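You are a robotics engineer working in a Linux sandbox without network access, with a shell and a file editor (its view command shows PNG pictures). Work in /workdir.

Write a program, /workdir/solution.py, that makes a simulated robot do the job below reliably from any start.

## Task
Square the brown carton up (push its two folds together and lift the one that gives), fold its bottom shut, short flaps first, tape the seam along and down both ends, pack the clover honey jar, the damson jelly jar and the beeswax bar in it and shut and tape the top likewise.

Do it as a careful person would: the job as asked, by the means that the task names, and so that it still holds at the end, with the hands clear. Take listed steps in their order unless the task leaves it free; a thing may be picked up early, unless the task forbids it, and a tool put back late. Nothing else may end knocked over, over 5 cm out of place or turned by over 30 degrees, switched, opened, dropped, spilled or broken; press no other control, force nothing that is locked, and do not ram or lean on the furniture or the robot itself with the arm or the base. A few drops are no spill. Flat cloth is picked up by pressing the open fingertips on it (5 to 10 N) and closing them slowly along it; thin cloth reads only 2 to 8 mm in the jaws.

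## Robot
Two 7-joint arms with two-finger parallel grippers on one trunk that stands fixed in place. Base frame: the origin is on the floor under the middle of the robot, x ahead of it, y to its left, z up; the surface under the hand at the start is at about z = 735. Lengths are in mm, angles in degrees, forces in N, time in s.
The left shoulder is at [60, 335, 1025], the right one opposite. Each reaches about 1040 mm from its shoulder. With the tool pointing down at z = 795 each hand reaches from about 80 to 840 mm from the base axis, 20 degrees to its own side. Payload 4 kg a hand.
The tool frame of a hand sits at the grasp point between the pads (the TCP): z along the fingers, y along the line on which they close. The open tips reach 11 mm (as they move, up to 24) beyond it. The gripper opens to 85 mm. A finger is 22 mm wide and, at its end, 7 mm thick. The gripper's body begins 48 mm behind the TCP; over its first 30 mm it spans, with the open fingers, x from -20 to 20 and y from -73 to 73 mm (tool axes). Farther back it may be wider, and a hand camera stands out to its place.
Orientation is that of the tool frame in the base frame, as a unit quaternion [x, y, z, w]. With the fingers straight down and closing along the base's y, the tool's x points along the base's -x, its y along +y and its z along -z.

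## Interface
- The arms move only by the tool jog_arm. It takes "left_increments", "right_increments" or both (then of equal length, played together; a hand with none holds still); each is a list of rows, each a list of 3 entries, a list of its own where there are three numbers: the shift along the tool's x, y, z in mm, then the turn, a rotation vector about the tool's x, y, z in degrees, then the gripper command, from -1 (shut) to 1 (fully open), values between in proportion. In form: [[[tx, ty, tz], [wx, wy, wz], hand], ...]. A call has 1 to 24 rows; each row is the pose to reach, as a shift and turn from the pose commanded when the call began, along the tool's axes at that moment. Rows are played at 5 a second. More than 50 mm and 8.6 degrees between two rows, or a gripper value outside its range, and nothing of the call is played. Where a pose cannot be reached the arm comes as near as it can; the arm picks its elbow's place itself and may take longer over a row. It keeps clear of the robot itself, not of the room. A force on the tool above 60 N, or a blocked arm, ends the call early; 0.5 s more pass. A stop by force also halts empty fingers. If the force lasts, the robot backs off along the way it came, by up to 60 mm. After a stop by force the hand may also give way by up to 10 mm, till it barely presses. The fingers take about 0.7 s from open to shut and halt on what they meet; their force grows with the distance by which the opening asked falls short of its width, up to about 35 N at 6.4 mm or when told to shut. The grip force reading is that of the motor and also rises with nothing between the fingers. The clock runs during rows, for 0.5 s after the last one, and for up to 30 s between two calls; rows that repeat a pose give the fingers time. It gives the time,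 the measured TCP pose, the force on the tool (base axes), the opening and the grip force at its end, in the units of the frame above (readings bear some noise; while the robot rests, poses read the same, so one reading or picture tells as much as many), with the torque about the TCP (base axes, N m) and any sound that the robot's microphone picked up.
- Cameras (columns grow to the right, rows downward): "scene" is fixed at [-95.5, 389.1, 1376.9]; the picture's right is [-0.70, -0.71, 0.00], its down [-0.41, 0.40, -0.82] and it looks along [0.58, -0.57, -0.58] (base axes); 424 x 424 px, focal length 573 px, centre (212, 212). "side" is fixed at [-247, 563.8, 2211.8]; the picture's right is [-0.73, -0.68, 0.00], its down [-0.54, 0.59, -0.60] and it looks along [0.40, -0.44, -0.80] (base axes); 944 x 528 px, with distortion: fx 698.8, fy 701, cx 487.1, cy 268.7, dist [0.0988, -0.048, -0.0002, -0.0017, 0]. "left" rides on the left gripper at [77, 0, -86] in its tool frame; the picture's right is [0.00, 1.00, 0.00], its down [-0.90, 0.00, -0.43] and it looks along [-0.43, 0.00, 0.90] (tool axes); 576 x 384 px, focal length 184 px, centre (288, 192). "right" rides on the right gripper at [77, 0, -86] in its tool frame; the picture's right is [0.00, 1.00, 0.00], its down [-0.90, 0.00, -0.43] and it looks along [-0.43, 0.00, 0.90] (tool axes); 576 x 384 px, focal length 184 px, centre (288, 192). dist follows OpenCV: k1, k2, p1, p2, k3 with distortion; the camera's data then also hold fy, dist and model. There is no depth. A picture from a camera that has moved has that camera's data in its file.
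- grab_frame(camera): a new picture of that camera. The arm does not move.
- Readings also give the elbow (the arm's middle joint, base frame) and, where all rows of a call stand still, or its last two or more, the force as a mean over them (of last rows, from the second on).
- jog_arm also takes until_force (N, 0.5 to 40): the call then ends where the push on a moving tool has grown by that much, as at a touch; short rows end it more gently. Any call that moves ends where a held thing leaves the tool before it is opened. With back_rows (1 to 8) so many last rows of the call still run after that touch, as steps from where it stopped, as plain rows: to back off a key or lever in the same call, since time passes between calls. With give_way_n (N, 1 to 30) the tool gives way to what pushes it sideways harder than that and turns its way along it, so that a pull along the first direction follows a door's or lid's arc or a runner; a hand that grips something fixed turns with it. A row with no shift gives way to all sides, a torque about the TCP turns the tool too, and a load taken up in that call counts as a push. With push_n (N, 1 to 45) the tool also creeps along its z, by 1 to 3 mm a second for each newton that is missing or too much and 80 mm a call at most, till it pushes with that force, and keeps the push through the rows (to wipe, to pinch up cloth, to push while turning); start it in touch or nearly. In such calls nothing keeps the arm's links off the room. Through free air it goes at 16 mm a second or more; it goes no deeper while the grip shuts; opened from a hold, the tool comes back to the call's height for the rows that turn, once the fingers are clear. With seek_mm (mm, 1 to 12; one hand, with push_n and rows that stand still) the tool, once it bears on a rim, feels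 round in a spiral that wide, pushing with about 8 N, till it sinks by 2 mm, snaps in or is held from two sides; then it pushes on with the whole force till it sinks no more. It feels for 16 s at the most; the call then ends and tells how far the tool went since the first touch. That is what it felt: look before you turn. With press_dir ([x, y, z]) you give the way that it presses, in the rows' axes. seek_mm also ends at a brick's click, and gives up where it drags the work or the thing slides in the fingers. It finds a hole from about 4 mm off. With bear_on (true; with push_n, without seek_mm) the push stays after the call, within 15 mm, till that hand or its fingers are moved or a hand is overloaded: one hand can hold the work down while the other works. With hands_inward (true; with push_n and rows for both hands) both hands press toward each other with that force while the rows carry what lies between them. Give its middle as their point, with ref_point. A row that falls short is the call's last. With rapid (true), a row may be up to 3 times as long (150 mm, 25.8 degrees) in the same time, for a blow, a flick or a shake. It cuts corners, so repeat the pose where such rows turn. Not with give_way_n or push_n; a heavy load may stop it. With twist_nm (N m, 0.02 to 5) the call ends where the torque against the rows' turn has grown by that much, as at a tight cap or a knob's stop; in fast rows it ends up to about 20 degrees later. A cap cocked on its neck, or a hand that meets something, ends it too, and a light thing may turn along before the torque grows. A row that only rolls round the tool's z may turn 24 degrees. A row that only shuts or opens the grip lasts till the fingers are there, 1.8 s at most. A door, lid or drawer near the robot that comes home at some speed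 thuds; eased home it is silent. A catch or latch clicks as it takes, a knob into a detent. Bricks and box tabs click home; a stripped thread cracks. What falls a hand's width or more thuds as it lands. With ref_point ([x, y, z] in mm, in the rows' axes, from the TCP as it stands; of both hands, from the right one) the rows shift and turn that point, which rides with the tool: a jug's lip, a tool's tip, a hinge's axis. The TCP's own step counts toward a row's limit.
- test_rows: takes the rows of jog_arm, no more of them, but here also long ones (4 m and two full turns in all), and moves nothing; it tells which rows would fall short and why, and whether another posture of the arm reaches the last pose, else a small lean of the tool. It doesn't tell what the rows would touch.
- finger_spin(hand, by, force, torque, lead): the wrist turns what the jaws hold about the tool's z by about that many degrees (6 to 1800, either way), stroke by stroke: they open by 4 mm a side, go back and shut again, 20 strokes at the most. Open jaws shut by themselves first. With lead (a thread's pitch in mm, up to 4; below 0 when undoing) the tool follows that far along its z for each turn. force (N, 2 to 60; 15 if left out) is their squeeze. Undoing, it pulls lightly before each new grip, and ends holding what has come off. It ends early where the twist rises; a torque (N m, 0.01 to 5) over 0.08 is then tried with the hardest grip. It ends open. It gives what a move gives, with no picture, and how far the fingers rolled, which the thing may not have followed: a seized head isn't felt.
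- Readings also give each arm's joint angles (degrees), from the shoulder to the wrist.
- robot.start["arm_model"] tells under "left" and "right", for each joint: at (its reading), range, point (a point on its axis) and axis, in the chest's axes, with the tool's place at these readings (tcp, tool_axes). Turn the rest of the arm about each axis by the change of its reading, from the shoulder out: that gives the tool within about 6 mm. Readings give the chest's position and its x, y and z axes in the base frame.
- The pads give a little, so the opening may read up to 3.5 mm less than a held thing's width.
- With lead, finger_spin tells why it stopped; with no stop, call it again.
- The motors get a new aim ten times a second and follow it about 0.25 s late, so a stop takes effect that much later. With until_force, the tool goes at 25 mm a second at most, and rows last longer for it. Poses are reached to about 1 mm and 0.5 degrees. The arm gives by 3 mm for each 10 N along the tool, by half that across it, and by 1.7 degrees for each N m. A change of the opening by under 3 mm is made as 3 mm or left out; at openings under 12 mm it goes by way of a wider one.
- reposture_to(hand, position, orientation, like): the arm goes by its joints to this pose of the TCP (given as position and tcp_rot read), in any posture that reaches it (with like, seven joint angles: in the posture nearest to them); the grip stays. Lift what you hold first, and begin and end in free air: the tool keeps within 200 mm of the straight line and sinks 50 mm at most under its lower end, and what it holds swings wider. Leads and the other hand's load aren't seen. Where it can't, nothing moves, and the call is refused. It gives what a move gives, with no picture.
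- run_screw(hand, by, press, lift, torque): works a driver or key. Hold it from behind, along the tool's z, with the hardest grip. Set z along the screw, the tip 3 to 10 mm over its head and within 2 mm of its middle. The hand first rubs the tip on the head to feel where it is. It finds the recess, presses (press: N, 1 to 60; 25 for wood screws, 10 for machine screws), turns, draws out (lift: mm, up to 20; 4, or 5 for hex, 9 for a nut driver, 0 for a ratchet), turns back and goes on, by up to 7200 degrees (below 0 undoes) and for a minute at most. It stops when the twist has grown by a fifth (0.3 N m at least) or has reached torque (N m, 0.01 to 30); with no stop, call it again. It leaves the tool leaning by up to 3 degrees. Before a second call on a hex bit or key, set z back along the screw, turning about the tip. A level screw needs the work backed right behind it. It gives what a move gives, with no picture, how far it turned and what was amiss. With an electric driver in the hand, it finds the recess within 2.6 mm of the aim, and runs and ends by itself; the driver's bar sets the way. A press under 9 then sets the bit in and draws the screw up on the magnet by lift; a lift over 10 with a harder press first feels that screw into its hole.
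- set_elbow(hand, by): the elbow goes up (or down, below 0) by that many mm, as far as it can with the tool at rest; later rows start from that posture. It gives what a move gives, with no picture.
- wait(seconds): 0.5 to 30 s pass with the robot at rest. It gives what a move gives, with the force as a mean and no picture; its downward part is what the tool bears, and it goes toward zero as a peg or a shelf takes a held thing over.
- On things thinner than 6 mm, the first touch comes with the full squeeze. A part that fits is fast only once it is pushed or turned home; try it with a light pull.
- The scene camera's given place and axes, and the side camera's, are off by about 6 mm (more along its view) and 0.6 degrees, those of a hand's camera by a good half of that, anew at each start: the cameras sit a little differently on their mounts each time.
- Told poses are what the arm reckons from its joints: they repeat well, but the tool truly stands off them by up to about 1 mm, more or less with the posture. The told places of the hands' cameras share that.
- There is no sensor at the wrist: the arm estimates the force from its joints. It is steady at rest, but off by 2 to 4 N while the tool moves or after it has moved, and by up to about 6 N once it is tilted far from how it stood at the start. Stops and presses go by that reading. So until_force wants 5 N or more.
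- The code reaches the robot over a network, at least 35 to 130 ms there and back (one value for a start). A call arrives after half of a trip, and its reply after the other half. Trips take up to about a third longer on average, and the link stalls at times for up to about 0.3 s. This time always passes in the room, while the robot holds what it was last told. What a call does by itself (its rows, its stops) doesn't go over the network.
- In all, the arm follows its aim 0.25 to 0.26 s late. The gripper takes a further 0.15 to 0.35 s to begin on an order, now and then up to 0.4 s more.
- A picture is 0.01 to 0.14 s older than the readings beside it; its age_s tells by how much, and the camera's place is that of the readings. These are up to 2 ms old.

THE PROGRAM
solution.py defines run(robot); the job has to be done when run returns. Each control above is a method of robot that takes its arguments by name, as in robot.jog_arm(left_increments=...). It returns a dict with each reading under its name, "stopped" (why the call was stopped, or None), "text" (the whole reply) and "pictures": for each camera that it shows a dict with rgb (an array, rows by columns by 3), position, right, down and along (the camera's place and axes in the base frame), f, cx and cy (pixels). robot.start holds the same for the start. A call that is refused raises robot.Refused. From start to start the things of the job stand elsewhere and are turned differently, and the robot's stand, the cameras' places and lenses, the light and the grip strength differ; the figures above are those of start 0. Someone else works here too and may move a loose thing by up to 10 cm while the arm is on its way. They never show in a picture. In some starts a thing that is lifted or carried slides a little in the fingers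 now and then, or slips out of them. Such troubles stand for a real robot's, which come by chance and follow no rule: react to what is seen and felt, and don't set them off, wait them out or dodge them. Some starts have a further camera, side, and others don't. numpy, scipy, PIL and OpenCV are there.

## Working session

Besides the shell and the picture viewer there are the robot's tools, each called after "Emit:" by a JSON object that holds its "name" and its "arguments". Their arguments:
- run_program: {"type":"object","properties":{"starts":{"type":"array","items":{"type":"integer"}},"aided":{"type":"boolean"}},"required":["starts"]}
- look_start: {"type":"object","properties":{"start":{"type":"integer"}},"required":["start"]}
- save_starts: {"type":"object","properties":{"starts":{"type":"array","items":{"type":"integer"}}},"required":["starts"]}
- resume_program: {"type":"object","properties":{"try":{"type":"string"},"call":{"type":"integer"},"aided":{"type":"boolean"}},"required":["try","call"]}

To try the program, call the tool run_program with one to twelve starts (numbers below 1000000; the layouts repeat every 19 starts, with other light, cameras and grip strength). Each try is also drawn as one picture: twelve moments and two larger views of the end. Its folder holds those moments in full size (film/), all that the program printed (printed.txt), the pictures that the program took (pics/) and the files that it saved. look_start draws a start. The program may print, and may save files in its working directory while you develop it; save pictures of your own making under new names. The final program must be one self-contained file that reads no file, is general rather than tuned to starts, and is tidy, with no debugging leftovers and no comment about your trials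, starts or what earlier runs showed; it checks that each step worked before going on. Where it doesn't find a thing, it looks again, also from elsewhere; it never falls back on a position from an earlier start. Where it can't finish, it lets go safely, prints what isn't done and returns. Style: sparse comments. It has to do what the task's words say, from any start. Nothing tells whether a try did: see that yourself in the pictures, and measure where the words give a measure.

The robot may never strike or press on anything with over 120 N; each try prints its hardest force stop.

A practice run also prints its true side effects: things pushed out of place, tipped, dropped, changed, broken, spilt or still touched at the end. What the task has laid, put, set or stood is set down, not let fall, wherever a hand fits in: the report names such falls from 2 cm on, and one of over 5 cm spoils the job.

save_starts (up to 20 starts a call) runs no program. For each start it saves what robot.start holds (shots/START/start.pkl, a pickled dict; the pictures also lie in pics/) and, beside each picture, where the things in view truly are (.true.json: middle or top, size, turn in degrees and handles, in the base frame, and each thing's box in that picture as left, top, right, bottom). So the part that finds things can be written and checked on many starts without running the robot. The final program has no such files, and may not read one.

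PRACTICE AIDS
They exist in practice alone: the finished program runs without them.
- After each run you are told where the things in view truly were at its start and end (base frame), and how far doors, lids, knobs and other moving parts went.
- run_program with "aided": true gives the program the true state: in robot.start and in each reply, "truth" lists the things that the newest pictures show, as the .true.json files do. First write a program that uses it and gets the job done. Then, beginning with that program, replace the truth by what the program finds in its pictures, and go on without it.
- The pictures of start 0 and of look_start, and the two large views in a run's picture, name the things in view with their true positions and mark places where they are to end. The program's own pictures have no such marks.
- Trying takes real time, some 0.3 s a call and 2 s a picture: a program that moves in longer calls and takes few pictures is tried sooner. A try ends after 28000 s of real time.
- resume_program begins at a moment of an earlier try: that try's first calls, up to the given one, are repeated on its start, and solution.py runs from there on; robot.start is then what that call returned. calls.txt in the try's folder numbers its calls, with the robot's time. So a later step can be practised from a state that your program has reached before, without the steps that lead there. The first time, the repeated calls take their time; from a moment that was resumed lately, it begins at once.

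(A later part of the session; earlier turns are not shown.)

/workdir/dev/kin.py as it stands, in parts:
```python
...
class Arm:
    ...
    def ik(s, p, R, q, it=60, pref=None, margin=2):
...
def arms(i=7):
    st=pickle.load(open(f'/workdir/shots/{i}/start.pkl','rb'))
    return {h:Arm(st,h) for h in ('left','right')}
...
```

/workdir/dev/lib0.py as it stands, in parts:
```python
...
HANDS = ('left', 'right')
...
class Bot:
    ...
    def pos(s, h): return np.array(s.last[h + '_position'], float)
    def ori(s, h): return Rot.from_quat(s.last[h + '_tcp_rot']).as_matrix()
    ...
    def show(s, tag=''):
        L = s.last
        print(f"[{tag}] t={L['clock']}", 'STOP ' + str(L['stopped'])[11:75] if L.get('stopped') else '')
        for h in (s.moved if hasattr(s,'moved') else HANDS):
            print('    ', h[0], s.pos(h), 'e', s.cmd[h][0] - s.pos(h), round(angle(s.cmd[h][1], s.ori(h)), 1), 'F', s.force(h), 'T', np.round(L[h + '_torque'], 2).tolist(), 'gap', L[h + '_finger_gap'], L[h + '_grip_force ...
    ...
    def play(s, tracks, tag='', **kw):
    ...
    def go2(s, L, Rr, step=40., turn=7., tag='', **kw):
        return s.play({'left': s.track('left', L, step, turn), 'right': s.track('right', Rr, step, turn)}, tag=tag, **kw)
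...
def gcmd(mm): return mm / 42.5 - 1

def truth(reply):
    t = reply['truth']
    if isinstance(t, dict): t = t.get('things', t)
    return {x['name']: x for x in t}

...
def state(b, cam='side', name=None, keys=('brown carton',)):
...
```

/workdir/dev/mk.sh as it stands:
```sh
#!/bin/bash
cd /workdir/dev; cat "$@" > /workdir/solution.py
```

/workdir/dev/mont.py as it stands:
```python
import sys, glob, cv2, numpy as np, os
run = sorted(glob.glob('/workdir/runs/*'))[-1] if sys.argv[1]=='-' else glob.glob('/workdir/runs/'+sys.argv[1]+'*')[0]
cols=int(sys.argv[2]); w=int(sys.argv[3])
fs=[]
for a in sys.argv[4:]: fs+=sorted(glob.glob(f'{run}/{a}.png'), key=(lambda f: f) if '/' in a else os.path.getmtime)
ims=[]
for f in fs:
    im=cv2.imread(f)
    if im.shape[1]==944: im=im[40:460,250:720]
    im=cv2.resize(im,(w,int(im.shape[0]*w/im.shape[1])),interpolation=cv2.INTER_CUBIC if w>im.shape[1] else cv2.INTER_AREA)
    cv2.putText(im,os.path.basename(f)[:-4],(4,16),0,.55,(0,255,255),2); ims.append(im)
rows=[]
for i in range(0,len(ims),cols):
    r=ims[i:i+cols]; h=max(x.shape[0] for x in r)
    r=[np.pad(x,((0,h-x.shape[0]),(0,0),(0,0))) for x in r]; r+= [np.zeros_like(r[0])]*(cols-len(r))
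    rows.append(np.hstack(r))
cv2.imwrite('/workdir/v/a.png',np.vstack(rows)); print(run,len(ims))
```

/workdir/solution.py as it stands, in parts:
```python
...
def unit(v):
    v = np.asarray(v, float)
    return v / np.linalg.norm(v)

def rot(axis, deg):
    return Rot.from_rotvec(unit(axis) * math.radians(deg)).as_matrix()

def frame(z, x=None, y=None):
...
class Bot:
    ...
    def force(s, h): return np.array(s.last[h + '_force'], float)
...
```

Emit:
{"name": "resume_program", "arguments": {"try": "006_start7", "call": 34, "aided": true}}

```text
start 7: the program ran to its end; ended at 110 s after 38 calls; force stops 0; side effects: porch carton back is still touched; picture: runs/010_start7/film.png
truly, at the start (base frame, mm): brown carton middle [412.0, -151.0, 737.0], turned -90.0 degrees; clover honey jar middle [482.0, 173.0, 768.0], turned -95.0 degrees; brown carton inside top [367.0, -151.0, 813.0], turned -90.0 degrees; damson jelly jar middle [558.0, 68.0, 768.0], turned 1.0 degrees; beeswax bar middle [346.0, 61.0, 747.0], turned 84.0 degrees; brown carton back top flap middle [500.0, -302.0, 746.0], turned to 0.0 degrees (shut 90.0, open 0.0); brown carton back wall middle [411.0, -301.0, 746.0], turned to 178.0 degrees (shut 90.0, open 0.0); brown carton back bottom flap middle [322.0, -300.0, 746.0], turned to 0.0 degrees (shut 90.0, open 0.0); brown carton front top flap middle [501.0, -152.0, 737.0], turned to 0.0 degrees (shut 90.0, open 0.0); brown carton left top flap middle [497.0, -117.0, 743.0], turned to 0.0 degrees (shut 90.0, open 0.0); brown carton left wall middle [412.0, -116.0, 743.0], turned to 2.0 degrees (shut 90.0, open 0.0); red tape gun middle [444.0, -513.0, 764.0], turned 5.0 degrees; brown carton front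 bottom flap middle [323.0, -150.0, 737.0], turned to 0.0 degrees (shut 90.0, open 0.0); brown carton left bottom flap middle [327.0, -115.0, 743.0], turned to 0.0 degrees (shut 90.0, open 0.0); carton leaflet middle [759.0, -200.0, 868.0], turned -90.0 degrees
truly, at the end (base frame, mm): brown carton middle [410.0, -82.0, 737.0], turned -90.0 degrees; clover honey jar middle [482.0, 173.0, 768.0], turned -95.0 degrees; brown carton inside top [365.0, -83.0, 813.0], turned -90.0 degrees; damson jelly jar middle [558.0, 68.0, 768.0], turned 1.0 degrees; beeswax bar middle [344.0, 73.0, 747.0], turned 87.0 degrees; brown carton back wall middle [410.0, -229.0, 771.0], turned to 168.2 degrees (shut 90.0, open 0.0); brown carton back bottom flap middle [321.0, -230.0, 771.0], turned to 0.0 degrees (shut 90.0, open 0.0); brown carton back top flap middle [499.0, -229.0, 771.0], turned to 0.0 degrees (shut 90.0, open 0.0); brown carton right bottom flap middle [325.0, -266.0, 752.0], turned to -0.0 degrees (shut 90.0, open 0.0); brown carton right top flap middle [495.0, -266.0, 752.0], turned to -0.0 degrees (shut 90.0, open 0.0); brown carton front bottom flap middle [321.0, -83.0, 737.0], turned to 0.0 degrees (shut 90.0, open 0.0); brown carton front top flap middle [499.0, -82.0, 737.0], turned to 0.1 degrees (shut 90.0, open 0.0); brown carton left wall middle [410.0, -46.0, 756.0], turned to 11.8 degrees (shut 90.0, open 0.0); brown carton left bottom flap middle [325.0, -46.0, 756.0], turned to 0.0 degrees (shut 90.0, open 0.0); brown carton left top flap middle [495.0, -45.0, 756.0], turned to -0.0 degrees (shut 90.0, open 0.0); red tape gun middle [444.0, -513.0, 764.0], turned 5.0 degrees
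truly, parts that move: brown carton back top flap turns from 90 (shut) to 0 (open) degrees: 0 at the start, 0 to 0 on the way, 0 at the end; brown carton back wall turns from 90 (shut) to 0 (open) degrees: 178 at the start, 86.4 to 178 on the way, 168.2 at the end; brown carton back bottom flap turns from 90 (shut) to 0 (open) degrees: 0 at the start, 0 to 0 on the way, 0 at the end; brown carton front top flap turns from 90 (shut) to 0 (open) degrees: 0 at the start, 0 to 0.1 on the way, 0.1 at the end; brown carton left top flap turns from 90 (shut) to 0 (open) degrees: 0 at the start, 0 to 0 on the way, -0 at the end; brown carton left wall turns from 90 (shut) to 0 (open) degrees: 2 at the start, 2 to 93.6 on the way, 11.8 at the end; brown carton front bottom flap turns from 90 (shut) to 0 (open) degrees: 0 at the start, 0 to 0.1 on the way, 0 at the end; brown carton left bottom flap turns from 90 (shut) to 0 (open) degrees: 0 at the start, 0 to 0 on the way, 0 at the end
tf=-0.0 fbf=0.0 ftf=0.1 | carton [410.0, -83.0, 737.0] yaw -90.0 tilt 0
[arc90] t=57.2 
     l [408.1  -7.  962.2] e [0.6 0.7 1.1] 0.4 F [-1.6  1.3  1.6] T [-0.25, -0.26, 0.15] gap 0.0 20.3 q [24, 31, -31, 85, 17, 68, 122]
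  STATE  lw=33.9 lbf=0.0 ltf=-0.0 bw=146.1 rw=33.9 bbf=0.0 btf=0.0 fbf=0.0 rbf=-0.0 ftf=0.1 rtf=-0.0 | carton [410.0, -83.0, 737.0] yaw -90.0 tilt 0
  STATE rel120 lw=33.9 lbf=0.0 ltf=-0.0 bw=146.1 rw=33.9 bbf=0.0 btf=0.0 rbf=-0.0 rtf=-0.0 fbf=0.0 ftf=0.1 | carton [410.0, -83.0, 737.0] yaw -90.0 tilt 0
  STATE  bw=153.1 bbf=0.0 rw=26.9 btf=0.0 rbf=-0.0 rtf=-0.0 lw=26.9 fbf=0.0 ftf=0.1 lbf=0.0 ltf=-0.0 | carton [410.0, -83.0, 737.0] yaw -90.0 tilt 0
[arc140] t=73.5 
     l [408.5  60.8 859.1] e [0.8 0.9 0.7] 0.5 F [-0.1  1.5  1. ] T [-0.22, -0.13, 0.11] gap 0.0 20.4 q [17, 34, -30, 103, 22, 48, 123]
  STATE mx140 lw=25.9 lbf=0.0 ltf=-0.0 fbf=0.0 ftf=0.1 bw=154.1 rw=25.9 bbf=0.0 btf=0.0 rbf=-0.0 rtf=-0.0 | carton [410.0, -83.0, 737.0] yaw -90.0 tilt 0
[arc90] t=78.6 
     l [408.5 -53.9 912.7] e [0.8 0.7 0.6] 0.4 F [-2.   2.3  1. ] T [-0.31, -0.23, 0.11] gap 0.0 19.8 q [30, 39, -31, 82, 21, 64, 116]
  STATE  lw=25.9 lbf=0.0 ltf=-0.0 bw=154.1 fbf=0.0 ftf=0.1 bbf=0.0 btf=0.0 rw=25.9 rbf=-0.0 rtf=-0.0 | carton [410.0, -83.0, 737.0] yaw -90.0 tilt 0
  STATE rel140 lw=25.9 lbf=0.0 ltf=-0.0 bw=154.1 fbf=0.0 ftf=0.1 bbf=0.0 btf=0.0 rw=25.9 rbf=-0.0 rtf=-0.0 | carton [410.0, -83.0, 737.0] yaw -90.0 tilt 0
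  STATE  bw=160.4 rw=19.6 bbf=0.0 btf=0.0 rbf=-0.0 rtf=-0.0 lw=19.6 fbf=0.0 ftf=0.1 lbf=0.0 ltf=-0.0 | carton [410.0, -82.0, 737.0] yaw -90.0 tilt 0
[arc160] t=96.8 
     l [408.9  84.5 814.3] e [0.  0.2 0.6] 0.4 F [-1.   1.1  1.7] T [-0.26, -0.13, -0.03] gap 0.0 20.0 q [17, 37, -26, 108, 24, 40, 123]
  STATE mx160 lw=18.6 lbf=0.0 ltf=-0.0 fbf=0.0 ftf=0.1 bw=161.4 rw=18.6 bbf=0.0 btf=0.0 rbf=-0.0 rtf=-0.0 | carton [410.0, -82.0, 737.0] yaw -90.0 tilt 0
[arc90] t=102.0 
     l [407.6 -57.1 913.1] e [1.3 0.8 0.5] 0.4 F [-3.   2.6  2.3] T [-0.41, -0.42, 0.05] gap 0.0 19.9 q [30, 39, -30, 82, 20, 64, 116]
  STATE  lw=18.6 lbf=0.0 ltf=-0.0 fbf=0.0 ftf=0.1 bw=161.4 bbf=0.0 btf=0.0 rw=18.6 rbf=-0.0 rtf=-0.0 | carton [410.0, -82.0, 737.0] yaw -90.0 tilt 0
  STATE rel160 lw=18.6 lbf=0.0 ltf=-0.0 fbf=0.0 ftf=0.1 bw=161.4 bbf=0.0 btf=0.0 rw=18.6 rbf=-0.0 rtf=-0.0 | carton [410.0, -82.0, 737.0] yaw -90.0 tilt 0
  STATE  bw=167.5 rw=12.5 bbf=0.0 btf=0.0 rbf=-0.0 rtf=-0.0 fbf=0.0 ftf=0.1 lw=12.5 lbf=0.0 ltf=-0.0 | carton [410.0, -82.0, 737.0] yaw -90.0 tilt 0
```

```bash
cd /workdir/dev
cat > t3.py <<'EOF'
from kin import *; from lib0 import *
A=arms()
def carry(h,c,a,sx=.4,sz=.4,flip=1):
    s=1 if h=='left' else -1
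    z=unit([sx,-s*math.sqrt(1-sx*sx-sz*sz),-sz]); y=-s*flip*unit([sz,0,sx])
    R=rot(Y,a)@frame(z,y=y)
    return c+s*Y*113.5-R[:,2]*11,R
for cy in (-150,-50,0):
 for h in A:
  for flip in (1,-1):
    q=A[h].q0; o=[]
    for a in (0,30,60,90):
        c=np.array([410,cy,813+a*.8])
        p,R=carry(h,c,a,flip=flip)
        q,e=A[h].ik(p,R,q,pref=q if a else A[h].q0); o.append(str(q.round().astype(int))+('' if e<2 else '!'))
    print(cy,h,flip,*o)
EOF
python3 t3.py
```

```text
-150 left 1 [-15  83 -54 141  13 -59 122] [-23  70 -64 130  -9 -19 105] [-22  64 -60 113 -19  19  87] [-18  67 -54  97 -24  47  68]
-150 left -1 [  78   88   69  143   23 -115  173]! [  65   73   74  132   60 -115  162] [  57   67   71  116   78 -115  134] [  43   64   53   99   90 -115  107]
-150 right 1 [-85  88 -64 132  32  15 131] [-75  73 -67 122  14  32 110] [-63  67 -62 106   4  56  90] [-52  69 -55  90  -4  78  70]
-150 right -1 [-82  81 -57 132 169 -13 173] [-67  60 -51 122 160 -34 144] [-52  55 -40 106 161 -59 114] [-42  60 -33  91 160 -82  88]
-50 left 1 [-46  96 -65 143  -2 -37 156]! [-42  72 -66 133 -29  -7 135] [-33  58 -51 115 -30  32 105] [-25  61 -43  99 -29  59  80]
-50 left -1 [  71   86   78  143   37 -115  173]! [  51   69   75  133   77 -115  173]! [  42   64   67  118   93 -115  150] [  31   62   50  101  104 -115  118]
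-50 right 1 [-65  85 -56 141  26 -15 133] [-59  70 -64 130   5  12 111] [-51  64 -60 113  -6  41  91] [-42  67 -53  97 -12  66  71]
-50 right -1 [-68  91 -63 141 166  14 173] [-56  64 -57 130 150 -14 145] [-43  54 -44 113 153 -46 112] [-33  59 -36  97 153 -71  86]
0 left 1 [-55  89 -59 143  10 -26 146]! [-50  69 -63 132 -12   3 123] [-42  60 -55 115 -18  36  99] [-33  63 -47  99 -21  62  76]
0 left -1 [  67   84   83  143   45 -115  173]! [  45   67   77  129   84 -115  173]! [  34   64   66  117   99 -115  156] [  24   61   49  101  110 -115  122]
0 right 1 [-55  89 -58 143  11 -26 144]! [-50  69 -63 132 -11   3 122] [-42  60 -55 115 -17  36  98] [-34  63 -48  99 -21  62  76]
0 right -1 [-59  98 -67 143 164  27 173]! [-50  68 -62 132 142  -3 148] [-37  54 -45 115 148 -40 112] [-28  58 -36  99 149 -66  85]
```

```bash
cd /workdir/dev; cat >> lib0.py <<'EOF'

def reach(gap):
    return 24.3 - 54 * (1 - math.sqrt(1 - ((gap / 2 - 5) / 57.15) ** 2))
EOF
cat > e8.py <<'EOF'
def carry(h,c,a,gap,off=0.,dz=0.,sx=.4,sz=.4):
    s=1 if h=='left' else -1
    z=unit([sx,-s*math.sqrt(1-sx*sx-sz*sz),-sz]); y=-s*unit([sz,0,sx])
    R=rot(Y,a)@frame(z,y=y)
    return (c+Z*dz+s*Y*(113.5+off+11*abs(R[1,0]))-R[:,2]*reach(gap),R,gcmd(gap))
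def run(robot):
    b = Bot(robot)
    c=np.array([410,-157,813.])
    b.go2([carry('left',c,0,0,dz=-30)],[carry('right',c,0,0,dz=40)],step=8,turn=4,tag='slide')
    state(b,'scene','s0')
    b.play({h:[carry(h,c,0,85*k/8,dz=dz*(1-k/8)) for k in range(1,9)] for h,dz in (('left',-30),('right',40))},tag='open')
    state(b,'scene','s1')
    b.go2([carry('left',c,0,85,-6)],[carry('right',c,0,85,-6)],step=1.5,tag='squeeze')
    state(b,'scene','s2')
    def cc(a): return c+Z*(10+127*math.sin(math.radians(min(a*1.5,90)))*.75-30*max(0,a-60)/30)
    for a0 in (0,45):
        b.play({h:[carry(h,cc(a),a,85,-6) for a in np.linspace(a0,a0+45,12)] for h in HANDS},tag='turn')
        state(b,'scene',f't{a0}')
EOF
./mk.sh lib0.py e8.py
```

```text
(no output)
```

Emit:
{"name": "resume_program", "arguments": {"try": "006_start7", "call": 34, "aided": true}}

```text
start 7: the program ran to its end; ended at 52 s after 10 calls; force stops 0; side effects: porch carton right is still touched; porch carton left is still touched; porch carton right bottom is still touched; picture: runs/011_start7/film.png
truly, at the start (base frame, mm): brown carton middle [412.0, -151.0, 737.0], turned -90.0 degrees; clover honey jar middle [482.0, 173.0, 768.0], turned -95.0 degrees; brown carton inside top [367.0, -151.0, 813.0], turned -90.0 degrees; damson jelly jar middle [558.0, 68.0, 768.0], turned 1.0 degrees; beeswax bar middle [346.0, 61.0, 747.0], turned 84.0 degrees; brown carton back top flap middle [500.0, -302.0, 746.0], turned to 0.0 degrees (shut 90.0, open 0.0); brown carton back wall middle [411.0, -301.0, 746.0], turned to 178.0 degrees (shut 90.0, open 0.0); brown carton back bottom flap middle [322.0, -300.0, 746.0], turned to 0.0 degrees (shut 90.0, open 0.0); brown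 carton front top flap middle [501.0, -152.0, 737.0], turned to 0.0 degrees (shut 90.0, open 0.0); brown carton left top flap middle [497.0, -117.0, 743.0], turned to 0.0 degrees (shut 90.0, open 0.0); brown carton left wall middle [412.0, -116.0, 743.0], turned to 2.0 degrees (shut 90.0, open 0.0); red tape gun middle [444.0, -513.0, 764.0], turned 5.0 degrees; brown carton front bottom flap middle [323.0, -150.0, 737.0], turned to 0.0 degrees (shut 90.0, open 0.0); brown carton left bottom flap middle [327.0, -115.0, 743.0], turned to 0.0 degrees (shut 90.0, open 0.0); carton leaflet middle [759.0, -200.0, 868.0], turned -90.0 degrees
truly, at the end (base frame, mm): brown carton middle [335.0, -144.0, 875.0], turned -90.0 degrees; clover honey jar middle [482.0, 173.0, 768.0], turned -95.0 degrees; brown carton inside top [411.0, -150.0, 920.0], turned -90.0 degrees; damson jelly jar middle [558.0, 68.0, 768.0], turned 1.0 degrees; beeswax bar middle [340.0, 59.0, 747.0], turned 85.0 degrees; brown carton left wall middle [411.0, -43.0, 890.0], turned to 82.5 degrees (shut 90.0, open 0.0); brown carton right wall middle [411.0, -265.0, 860.0], turned to 82.5 degrees (shut 90.0, open 0.0); brown carton right bottom flap middle [410.0, -273.0, 944.0], turned to 5.0 degrees (shut 90.0, open 0.0); brown carton left bottom flap middle [410.0, -55.0, 974.0], turned to 0.0 degrees (shut 90.0, open 0.0); brown carton left top flap middle [413.0, -32.0, 806.0], turned to -0.0 degrees (shut 90.0, open 0.0); brown carton right top flap middle [412.0, -253.0, 775.0], turned to 0.0 degrees (shut 90.0, open 0.0); brown carton back wall middle [487.0, -164.0, 875.0], turned to 97.5 degrees (shut 90.0, open 0.0); brown carton back bottom flap middle [486.0, -176.0, 963.0], turned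 to 0.0 degrees (shut 90.0, open 0.0); brown carton front bottom flap middle [333.0, -156.0, 963.0], turned to 0.1 degrees (shut 90.0, open 0.0); brown carton front top flap middle [337.0, -132.0, 787.0], turned to 0.7 degrees (shut 90.0, open 0.0); brown carton back top flap middle [489.0, -152.0, 787.0], turned to -0.6 degrees (shut 90.0, open 0.0)
truly, parts that move: brown carton back top flap turns from 90 (shut) to 0 (open) degrees: 0 at the start, -0.6 to 0 on the way, -0.6 at the end; brown carton back wall turns from 90 (shut) to 0 (open) degrees: 178 at the start, 86.4 to 178 on the way, 97.5 at the end; brown carton back bottom flap turns from 90 (shut) to 0 (open) degrees: 0 at the start, 0 to 0 on the way, 0 at the end; brown carton front top flap turns from 90 (shut) to 0 (open) degrees: 0 at the start, 0 to 0.7 on the way, 0.7 at the end; brown carton left top flap turns from 90 (shut) to 0 (open) degrees: 0 at the start, 0 to 0 on the way, -0 at the end; brown carton left wall turns from 90 (shut) to 0 (open) degrees: 2 at the start, 2 to 93.6 on the way, 82.5 at the end; brown carton front bottom flap turns from 90 (shut) to 0 (open) degrees: 0 at the start, 0 to 0.1 on the way, 0.1 at the end; brown carton left bottom flap turns from 90 (shut) to 0 (open) degrees: 0 at the start, 0 to 0 on the way, 0 at the end
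[slide] t=41.2 
     l [400.3 -18.2 791.7] e [0.1 0.8 0.9] 0.0 F [-4.9  6.3 -0.9] T [-0.28, -0.39, 0.33] gap 0.0 15.9 q [-16, 88, -50, 141, 18, -60, 123]
     r [ 400.5 -296.9  862.5] e [-0.1  0.3  0.1] 0.5 F [ 0.3 -1.5 -0.5] T [0.0, 0.55, 0.14] gap 0.0 16.1 q [-91, 86, -74, 130, 32, 25, 125]
  STATE s0 lw=89.9 rw=89.9 lbf=0.0 rbf=-0.0 ltf=-0.0 rtf=0.0 bw=90.1 bbf=0.0 fbf=0.1 btf=0.0 ftf=0.1 | carton [416.0, -158.0, 737.0] yaw -91.0 tilt 0
[open] t=43.6 
     l [404.9 -27.1 816.7] e [ 0.7 -1.1  0.7] 0.5 F [-6.5  8.3 -2.6] T [-0.37, -0.38, 0.37] gap 85.1 0.3 q [-15, 83, -53, 141, 14, -58, 121]
     r [ 406.7 -287.4  817.7] e [-1.1  1.6 -0.3] 0.4 F [ 0.7 -4.8  2.3] T [0.08, 0.51, 0.38] gap 85.1 0.5 q [-88, 91, -67, 130, 37, 20, 127]
  STATE s1 lw=80.8 rw=80.8 rbf=0.1 ltf=-0.0 lbf=0.0 rtf=0.0 bw=99.2 bbf=0.0 ftf=0.7 fbf=0.1 btf=0.0 | carton [423.0, -140.0, 737.0] yaw -81.0 tilt 0
[squeeze] t=45.1 
     l [406.7 -28.5 816.2] e [-1.1 -5.7  1.2] 0.1 F [-6.7 18.5 -0.9] T [-0.24, -0.4, 0.44] gap 85.5 1.1 q [-15, 83, -54, 141, 13, -59, 121]
     r [ 409.  -287.   817.6] e [-3.4  7.2 -0.2] 1.0 F [  0.4 -15.2   1.7] T [0.24, 0.48, 0.12] gap 85.5 0.1 q [-88, 90, -67, 130, 37, 19, 126]
  STATE s2 lw=81.1 rw=81.0 rbf=3.8 ltf=-0.0 lbf=0.0 rtf=0.0 bw=99.0 bbf=0.0 ftf=0.7 fbf=0.1 btf=0.0 | carton [425.0, -142.0, 737.0] yaw -81.0 tilt 0
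[turn] t=48.3 
     l [410.4 -28.7 916.7] e [-0.4 -5.5  0.5] 0.4 F [-5.3 17.4 -2. ] T [-0.47, -0.35, 0.68] gap 85.5 0.8 q [-25, 56, -66, 120, -21, 7, 94]
     r [ 412.  -286.7  916.1] e [-2.   6.9  1.1] 0.9 F [  1.2 -12.7  -1.3] T [0.09, 0.48, -0.1] gap 85.5 0.1 q [-73, 65, -74, 112, 8, 51, 93]
  STATE t0 lw=82.2 rw=82.2 rbf=6.3 lbf=0.0 ltf=-0.0 rtf=0.0 bw=97.9 bbf=0.0 ftf=0.7 fbf=0.1 btf=0.0 | carton [367.0, -143.0, 847.0] yaw -84.0 tilt 45
[turn] t=51.4 
     l [415.6 -28.5 892.2] e [-1.2 -5.7  0.5] 0.2 F [-5.3 18.9 -0.5] T [-0.32, -0.21, 1.08] gap 85.5 0.6 q [-16, 65, -50, 96, -29, 49, 71]
     r [ 416.4 -285.9  893.1] e [-2.   6.1 -0.4] 0.5 F [ -0.2 -14.6   4.2] T [-0.09, 0.21, 0.03] gap 86.6 1.3 q [-54, 70, -57, 89, -2, 80, 69]
  STATE t45 lw=82.5 rw=82.5 rbf=5.0 lbf=0.0 ltf=-0.0 rtf=0.0 bw=97.5 bbf=0.0 fbf=0.1 ftf=0.7 btf=-0.6 | carton [335.0, -144.0, 875.0] yaw -90.0 tilt 89
```

```bash
cd /workdir/dev; python3 mont.py - 3 500 s0 s1 s2 t0 t45
```

```text
/workdir/runs/011_start7 5
```

View /workdir/v/a.png

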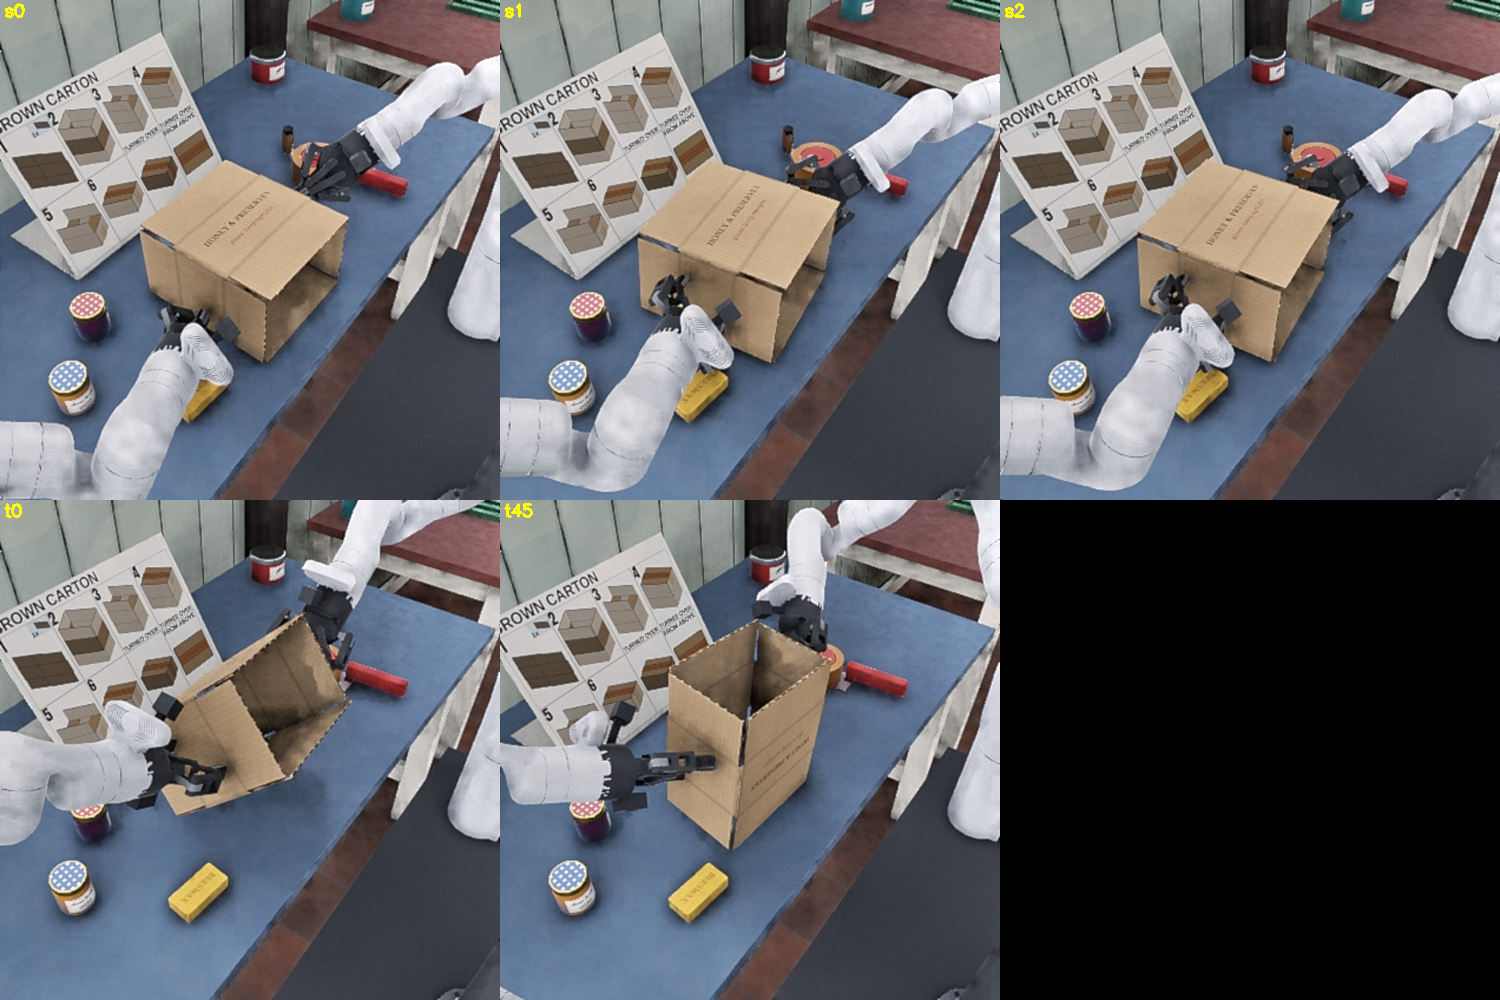

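```bash
cd /workdir/dev; tail -3 ../runs/011*/calls.txt; cat > e9.py <<'EOF'
def run(robot):
    b = Bot(robot)
    b.cmd['left']=(b.pos('left')-Y*5.7,b.ori('left')); b.cmd['right']=(b.pos('right')+Y*6.1,b.ori('right'))
    def mv(dl,dr,step=2,tag=''): b.go2([(b.cmd['left'][0]+dl,)],[(b.cmd['right'][0]+dr,)],step=step,tag=tag)
    mv(np.array([0,3,-4.]),np.array([0,-3,8.]))
    mv(np.array([0,4,-10.]),np.array([0,-4,0.]))
    state(b,'scene','d0')
    mv(np.array([0,70,0.]),np.array([0,-70,0.]),step=4)
    state(b,'scene','d1')
    robot.wait(seconds=10)
    T=state(b,'scene','d2')
    for k in T:
        if 'wall' in k: print(T[k])
EOF
./mk.sh lib0.py e9.py
```

```text
42 48.4 s grab_frame
43 51.4 s jog_arm
44 51.6 s grab_frame
```

Emit:
{"name": "resume_program", "arguments": {"try": "011_start7", "call": 44, "aided": true}}

```text
start 7: the program ran to its end; ended at 70 s after 7 calls; force stops 0; side effects: none; picture: runs/012_start7/film.png
truly, at the start (base frame, mm): brown carton middle [412.0, -151.0, 737.0], turned -90.0 degrees; clover honey jar middle [482.0, 173.0, 768.0], turned -95.0 degrees; brown carton inside top [367.0, -151.0, 813.0], turned -90.0 degrees; damson jelly jar middle [558.0, 68.0, 768.0], turned 1.0 degrees; beeswax bar middle [346.0, 61.0, 747.0], turned 84.0 degrees; brown carton back top flap middle [500.0, -302.0, 746.0], turned to 0.0 degrees (shut 90.0, open 0.0); brown carton back wall middle [411.0, -301.0, 746.0], turned to 178.0 degrees (shut 90.0, open 0.0); brown carton back bottom flap middle [322.0, -300.0, 746.0], turned to 0.0 degrees (shut 90.0, open 0.0); brown carton front top flap middle [501.0, -152.0, 737.0], turned to 0.0 degrees (shut 90.0, open 0.0); brown carton left top flap middle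 [497.0, -117.0, 743.0], turned to 0.0 degrees (shut 90.0, open 0.0); brown carton left wall middle [412.0, -116.0, 743.0], turned to 2.0 degrees (shut 90.0, open 0.0); red tape gun middle [444.0, -513.0, 764.0], turned 5.0 degrees; brown carton front bottom flap middle [323.0, -150.0, 737.0], turned to 0.0 degrees (shut 90.0, open 0.0); brown carton left bottom flap middle [327.0, -115.0, 743.0], turned to 0.0 degrees (shut 90.0, open 0.0); carton leaflet middle [759.0, -200.0, 868.0], turned -90.0 degrees
truly, at the end (base frame, mm): brown carton middle [331.0, -133.0, 861.0], turned -81.0 degrees; clover honey jar middle [482.0, 173.0, 768.0], turned -95.0 degrees; brown carton inside top [407.0, -121.0, 906.0], turned -81.0 degrees; damson jelly jar middle [558.0, 68.0, 768.0], turned 1.0 degrees; beeswax bar middle [340.0, 59.0, 747.0], turned 85.0 degrees; brown carton left wall middle [387.0, -45.0, 861.0], turned to 63.7 degrees (shut 90.0, open 0.0); brown carton right wall middle [422.0, -265.0, 861.0], turned to 63.7 degrees (shut 90.0, open 0.0); brown carton right bottom flap middle [422.0, -264.0, 946.0], turned to 1.4 degrees (shut 90.0, open 0.0); brown carton left bottom flap middle [387.0, -45.0, 946.0], turned to 0.0 degrees (shut 90.0, open 0.0); brown carton left top flap middle [387.0, -45.0, 777.0], turned to -0.0 degrees (shut 90.0, open 0.0); brown carton right top flap middle [422.0, -265.0, 777.0], turned to 0.0 degrees (shut 90.0, open 0.0); brown carton back wall middle [478.0, -176.0, 861.0], turned to 116.3 degrees (shut 90.0, open 0.0); brown carton back bottom flap middle [478.0, -176.0, 950.0], turned to 0.0 degrees (shut 90.0, open 0.0); brown carton front bottom flap middle [331.0, -133.0, 950.0], turned to 0.1 degrees (shut 90.0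, open 0.0); red tape gun middle [444.0, -513.0, 764.0], turned 5.0 degrees; brown carton front top flap middle [331.0, -133.0, 773.0], turned to 0.7 degrees (shut 90.0, open 0.0)
truly, parts that move: brown carton back top flap turns from 90 (shut) to 0 (open) degrees: 0 at the start, -0.6 to 0 on the way, -0.6 at the end; brown carton back wall turns from 90 (shut) to 0 (open) degrees: 178 at the start, 86.4 to 178 on the way, 116.3 at the end; brown carton back bottom flap turns from 90 (shut) to 0 (open) degrees: 0 at the start, 0 to 0 on the way, 0 at the end; brown carton front top flap turns from 90 (shut) to 0 (open) degrees: 0 at the start, 0 to 0.7 on the way, 0.7 at the end; brown carton left top flap turns from 90 (shut) to 0 (open) degrees: 0 at the start, 0 to 0 on the way, -0 at the end; brown carton left wall turns from 90 (shut) to 0 (open) degrees: 2 at the start, 2 to 93.6 on the way, 63.7 at the end; brown carton front bottom flap turns from 90 (shut) to 0 (open) degrees: 0 at the start, 0 to 0.1 on the way, 0.1 at the end; brown carton left bottom flap turns from 90 (shut) to 0 (open) degrees: 0 at the start, 0 to 0 on the way, 0 at the end
[] t=53.2 
     l [414.  -28.9 888.5] e [ 1.6 -2.2 -0.5] 0.4 F [-5.1 12.  -1.6] T [-0.31, -0.02, 0.76] gap 85.5 0.4 q [-16, 65, -50, 96, -28, 49, 72]
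     r [ 415.4 -286.1  898.6] e [1.3 3.4 2.5] 0.2 F [-1.4 -7.3 -3.3] T [0.05, 0.47, -0.23] gap 86.6 1.4 q [-54, 70, -57, 89, -2, 80, 68]
[] t=55.0 
     l [414.1 -27.1 878.3] e [ 1.5  0.  -0.3] 0.6 F [-4.   6.4 -1.2] T [-0.35, -0.13, 0.54] gap 85.1 0.3 q [-16, 66, -49, 96, -28, 48, 73]
     r [ 415.1 -287.5  899.8] e [1.6 0.8 1.3] 0.4 F [-0.3 -3.6 -2. ] T [0.0, 0.55, -0.03] gap 85.1 0.1 q [-54, 70, -57, 89, -2, 81, 69]
  STATE d0 lw=84.3 rw=84.3 rbf=1.5 lbf=0.0 ltf=-0.0 rtf=0.0 bw=95.7 bbf=0.0 fbf=0.1 ftf=0.7 btf=-0.6 | carton [334.0, -148.0, 868.0] yaw -90.0 tilt 89
[] t=59.3 
     l [413.4  42.3 877.8] e [2.2 0.6 0.2] 0.4 F [-4.4  3.4 -1. ] T [-0.26, -0.19, 0.81] gap 85.1 0.2 q [-24, 65, -48, 99, -25, 54, 75]
     r [ 415.5 -357.   899.9] e [1.2 0.3 1.2] 0.6 F [-0.6 -0.1 -1.9] T [0.18, 0.64, 0.18] gap 85.1 0.0 q [-57, 71, -56, 81, 0, 91, 72]
  STATE d1 lw=63.7 rw=63.7 rbf=1.4 lbf=0.0 ltf=-0.0 rtf=0.0 bw=116.3 bbf=0.0 fbf=0.1 ftf=0.7 | carton [331.0, -133.0, 861.0] yaw -81.0 tilt 90
  STATE d2 lw=63.7 rw=63.7 rbf=1.4 lbf=0.0 ltf=-0.0 rtf=0.0 bw=116.3 bbf=0.0 fbf=0.1 ftf=0.7 | carton [331.0, -133.0, 861.0] yaw -81.0 tilt 90
{'name': 'brown carton left wall', 'centre': [387.0, -45.0, 861.0], 'moves': 'turns', 'axis': [0.0, 0.0, 1.0], 'pivot': [458.0, -68.0, 861.0], 'now': 63.7, 'shut_open': [90.0, 0.0]}
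{'name': 'brown carton right wall', 'centre': [422.0, -265.0, 861.0], 'moves': 'turns', 'axis': [0.0, 0.0, 1.0], 'pivot': [350.0, -242.0, 861.0], 'now': 63.7, 'shut_open': [90.0, 0.0]}
{'name': 'brown carton back wall', 'centre': [478.0, -176.0, 861.0], 'moves': 'turns', 'axis': [0.0, 0.0, 1.0], 'pivot': [494.0, -285.0, 861.0], 'now': 116.3, 'shut_open': [90.0, 0.0]}
```

```bash
cd /workdir/dev; tail -2 ../runs/012*/calls.txt; cat > e10.py <<'EOF'
def hold(h,c,wyaw,th,off,tilt=35,gap=85):
    s=1 if h=='left' else -1
    w=rot(Z,wyaw)@X; n=np.cross(Z,w)
    e=-w*math.cos(math.radians(th))+n*math.sin(math.radians(th))
    z=-s*n*math.cos(math.radians(tilt))-Z*math.sin(math.radians(tilt))
    R=frame(z,x=Z)
    return (c+s*(110*e+n*(3.5+off+11*math.sin(math.radians(tilt))))-z*reach(gap),R,gcmd(gap))
def geom(T):
    l,r=T['brown carton left wall'],T['brown carton right wall']
    cl,cr=np.array(l['centre']),np.array(r['centre'])
    th=l['now']; return (cl+cr)/2, T['brown carton']['yaw']+th, th
def run(robot):
    b = Bot(robot); b.verbose=False
    T=truth(robot.start)
    for mx in (110,130):
        c,wy,th=geom(T); print(c,wy,th)
        b.go2([hold('left',c,wy,th,25),hold('left',c,wy,th,3)],[hold('right',c,wy,th,25),hold('right',c,wy,th,3)],step=20)
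        b.go2([hold('left',c,wy,th,-4)],[hold('right',c,wy,th,-4)],step=2); b.show('sq')
        b.play({h:[hold(h,c,wy*(1-k),th+(mx-th)*k,-4) for k in np.linspace(0,1,16)] for h in HANDS}); b.show('over')
        state(b,'scene',f'o{mx}')
        b.play({h:[hold(h,c,0,mx+(90-mx)*k,-4) for k in np.linspace(0,1,10)] for h in HANDS})
        state(b,'scene')
        b.go2([hold('left',c,0,90,40)],[hold('right',c,0,90,40)],step=4)
        T=state(b,'scene',f'r{mx}')
EOF
./mk.sh lib0.py e10.py
```

```text
50 70.1 s wait
51 70.2 s grab_frame
```

Emit:
{"name": "resume_program", "arguments": {"try": "012_start7", "call": 51, "aided": true}}

```text
start 7: the program ran to its end; ended at 96 s after 16 calls; force stops 0; side effects: none; picture: runs/013_start7/film.png
truly, at the start (base frame, mm): brown carton middle [412.0, -151.0, 737.0], turned -90.0 degrees; clover honey jar middle [482.0, 173.0, 768.0], turned -95.0 degrees; brown carton inside top [367.0, -151.0, 813.0], turned -90.0 degrees; damson jelly jar middle [558.0, 68.0, 768.0], turned 1.0 degrees; beeswax bar middle [346.0, 61.0, 747.0], turned 84.0 degrees; brown carton back top flap middle [500.0, -302.0, 746.0], turned to 0.0 degrees (shut 90.0, open 0.0); brown carton back wall middle [411.0, -301.0, 746.0], turned to 178.0 degrees (shut 90.0, open 0.0); brown carton back bottom flap middle [322.0, -300.0, 746.0], turned to 0.0 degrees (shut 90.0, open 0.0); brown carton front top flap middle [501.0, -152.0, 737.0], turned to 0.0 degrees (shut 90.0, open 0.0); brown carton left top flap middle [497.0, -117.0, 743.0], turned to 0.0 degrees (shut 90.0, open 0.0); brown carton left wall middle [412.0, -116.0, 743.0], turned to 2.0 degrees (shut 90.0, open 0.0); red tape gun middle [444.0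, -513.0, 764.0], turned 5.0 degrees; brown carton front bottom flap middle [323.0, -150.0, 737.0], turned to 0.0 degrees (shut 90.0, open 0.0); brown carton left bottom flap middle [327.0, -115.0, 743.0], turned to 0.0 degrees (shut 90.0, open 0.0); carton leaflet middle [759.0, -200.0, 868.0], turned -90.0 degrees
truly, at the end (base frame, mm): brown carton middle [330.0, -133.0, 861.0], turned -66.0 degrees; clover honey jar middle [482.0, 173.0, 768.0], turned -95.0 degrees; brown carton inside top [400.0, -101.0, 906.0], turned -66.0 degrees; damson jelly jar middle [558.0, 68.0, 768.0], turned 1.0 degrees; beeswax bar middle [340.0, 59.0, 747.0], turned 85.0 degrees; brown carton left wall middle [359.0, -53.0, 861.0], turned to 47.8 degrees (shut 90.0, open 0.0); brown carton right wall middle [449.0, -257.0, 861.0], turned to 47.8 degrees (shut 90.0, open 0.0); brown carton left bottom flap middle [359.0, -53.0, 946.0], turned to 0.0 degrees (shut 90.0, open 0.0); brown carton right bottom flap middle [449.0, -256.0, 946.0], turned to 1.4 degrees (shut 90.0, open 0.0); brown carton left top flap middle [359.0, -53.0, 777.0], turned to -0.0 degrees (shut 90.0, open 0.0); brown carton right top flap middle [448.0, -257.0, 777.0], turned to 0.0 degrees (shut 90.0, open 0.0); brown carton back wall middle [477.0, -177.0, 861.0], turned to 132.2 degrees (shut 90.0, open 0.0); brown carton front bottom flap middle [331.0, -133.0, 950.0], turned to 0.1 degrees (shut 90.0, open 0.0); brown carton back bottom flap middle [477.0, -177.0, 950.0], turned to 0.0 degrees (shut 90.0, open 0.0); brown carton front top flap middle [331.0, -133.0, 773.0], turned to 0.6 degrees (shut 90.0, open 0.0); brown carton back top flap middle [477.0, -177.0, 773.0], turned to -0.6 degrees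 (shut 90.0, open 0.0)
truly, parts that move: brown carton back top flap turns from 90 (shut) to 0 (open) degrees: 0 at the start, -0.6 to 0 on the way, -0.6 at the end; brown carton back wall turns from 90 (shut) to 0 (open) degrees: 178 at the start, 95.7 to 178 on the way, 132.2 at the end; brown carton back bottom flap turns from 90 (shut) to 0 (open) degrees: 0 at the start, 0 to 0 on the way, 0 at the end; brown carton front top flap turns from 90 (shut) to 0 (open) degrees: 0 at the start, 0 to 0.7 on the way, 0.6 at the end; brown carton left top flap turns from 90 (shut) to 0 (open) degrees: 0 at the start, 0 to 0 on the way, -0 at the end; brown carton left wall turns from 90 (shut) to 0 (open) degrees: 2 at the start, 2 to 84.3 on the way, 47.8 at the end; brown carton front bottom flap turns from 90 (shut) to 0 (open) degrees: 0 at the start, 0 to 0.1 on the way, 0.1 at the end; brown carton left bottom flap turns from 90 (shut) to 0 (open) degrees: 0 at the start, 0 to 0 on the way, 0 at the end
[ 404.5 -155.   861. ] -17.299999999999997 63.7
[sq] t=74.1 
     l [391.8 -30.6 867.1] e [-0.1 -1.6  0.2] 0.2 F [-3.7  8.7 -1.4] T [-0.47, -0.13, 0.44] gap 85.1 0.3 q [-20, 63, -59, 110, -12, 25, 100]
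     r [ 418.4 -280.8  867. ] e [-1.1  3.   0.3] 0.6 F [ 1.3 -5.3 -1.6] T [0.09, 0.39, 0.36] gap 85.5 1.0 q [-76, 66, -68, 125, 7, 26, 91]
[over] t=77.9 
     l [442.5 -36.5 866.9] e [-0.4 -0.3  0.4] 0.2 F [-4.9  4.1 -1.1] T [-0.42, -0.39, 0.6] gap 85.1 0.2 q [-22, 63, -61, 115, -17, 7, 96]
     r [ 366.5 -273.1  867.6] e [ 0.4 -0.1 -0.3] 0.3 F [-0.3 -0.7 -1.5] T [0.23, 0.51, 0.12] gap 85.1 0.0 q [-75, 68, -69, 121, 11, 43, 97]
  STATE o110 rw=51.6 lw=51.6 rbf=1.4 lbf=0.0 ltf=-0.0 rtf=0.0 bw=128.4 bbf=0.0 fbf=0.1 ftf=0.7 btf=-0.6 | carton [334.0, -124.0, 861.0] yaw -76.0 tilt 90
  STATE  rw=50.9 lw=50.9 lbf=0.0 rbf=1.4 rtf=0.0 ltf=-0.0 bw=129.1 bbf=0.0 fbf=0.1 btf=-0.6 ftf=0.7 | carton [331.0, -132.0, 861.0] yaw -69.0 tilt 90
  STATE r110 rw=50.9 lw=50.9 lbf=0.0 rbf=1.4 rtf=0.0 ltf=-0.0 bw=129.1 bbf=0.0 fbf=0.1 ftf=0.7 btf=-0.6 | carton [331.0, -132.0, 861.0] yaw -69.0 tilt 90
[ 403.5 -155.   861. ] -18.1 50.9
[sq] t=86.7 
     l [369.3 -38.8 866.9] e [-0.6  0.6  0.4] 0.4 F [-3.4  6.4  0.1] T [-0.38, -0.2, 0.63] gap 85.1 0.1 q [-19, 62, -60, 113, -13, 22, 101]
     r [ 438.  -271.5  867.1] e [ 0.3 -0.3  0.2] 0.3 F [ 0.1 -1.2 -1.7] T [0.15, 0.31, 0.22] gap 85.1 0.0 q [-73, 66, -67, 124, 7, 25, 89]
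[over] t=90.6 
     l [475.5 -56.4 867.1] e [-1.3  0.5  0.2] 0.3 F [-5.9  5.2  0.2] T [-0.4, -0.46, 0.64] gap 85.1 0.0 q [-17, 63, -59, 107, -18, 12, 94]
     r [ 332.5 -253.9  867.5] e [ 0.3 -0.2 -0.2] 0.5 F [ 0.7 -1.9  0.1] T [0.23, 0.47, 0.16] gap 85.1 0.0 q [-76, 66, -69, 129, 12, 37, 95]
  STATE o130 lw=47.8 rw=47.8 bw=132.2 lbf=0.0 rbf=1.4 bbf=0.0 fbf=0.1 rtf=0.0 ltf=-0.0 ftf=0.6 btf=-0.6 | carton [330.0, -133.0, 861.0] yaw -66.0 tilt 90
  STATE  lw=47.8 rw=47.8 lbf=0.0 rbf=1.4 rtf=0.0 ltf=-0.0 bw=132.2 fbf=0.1 bbf=0.0 ftf=0.6 btf=-0.6 | carton [330.0, -133.0, 861.0] yaw -66.0 tilt 90
  STATE r130 lw=47.8 rw=47.8 lbf=0.0 rbf=1.4 ltf=-0.0 rtf=0.0 bw=132.2 fbf=0.1 bbf=0.0 ftf=0.6 btf=-0.6 | carton [330.0, -133.0, 861.0] yaw -66.0 tilt 90
```

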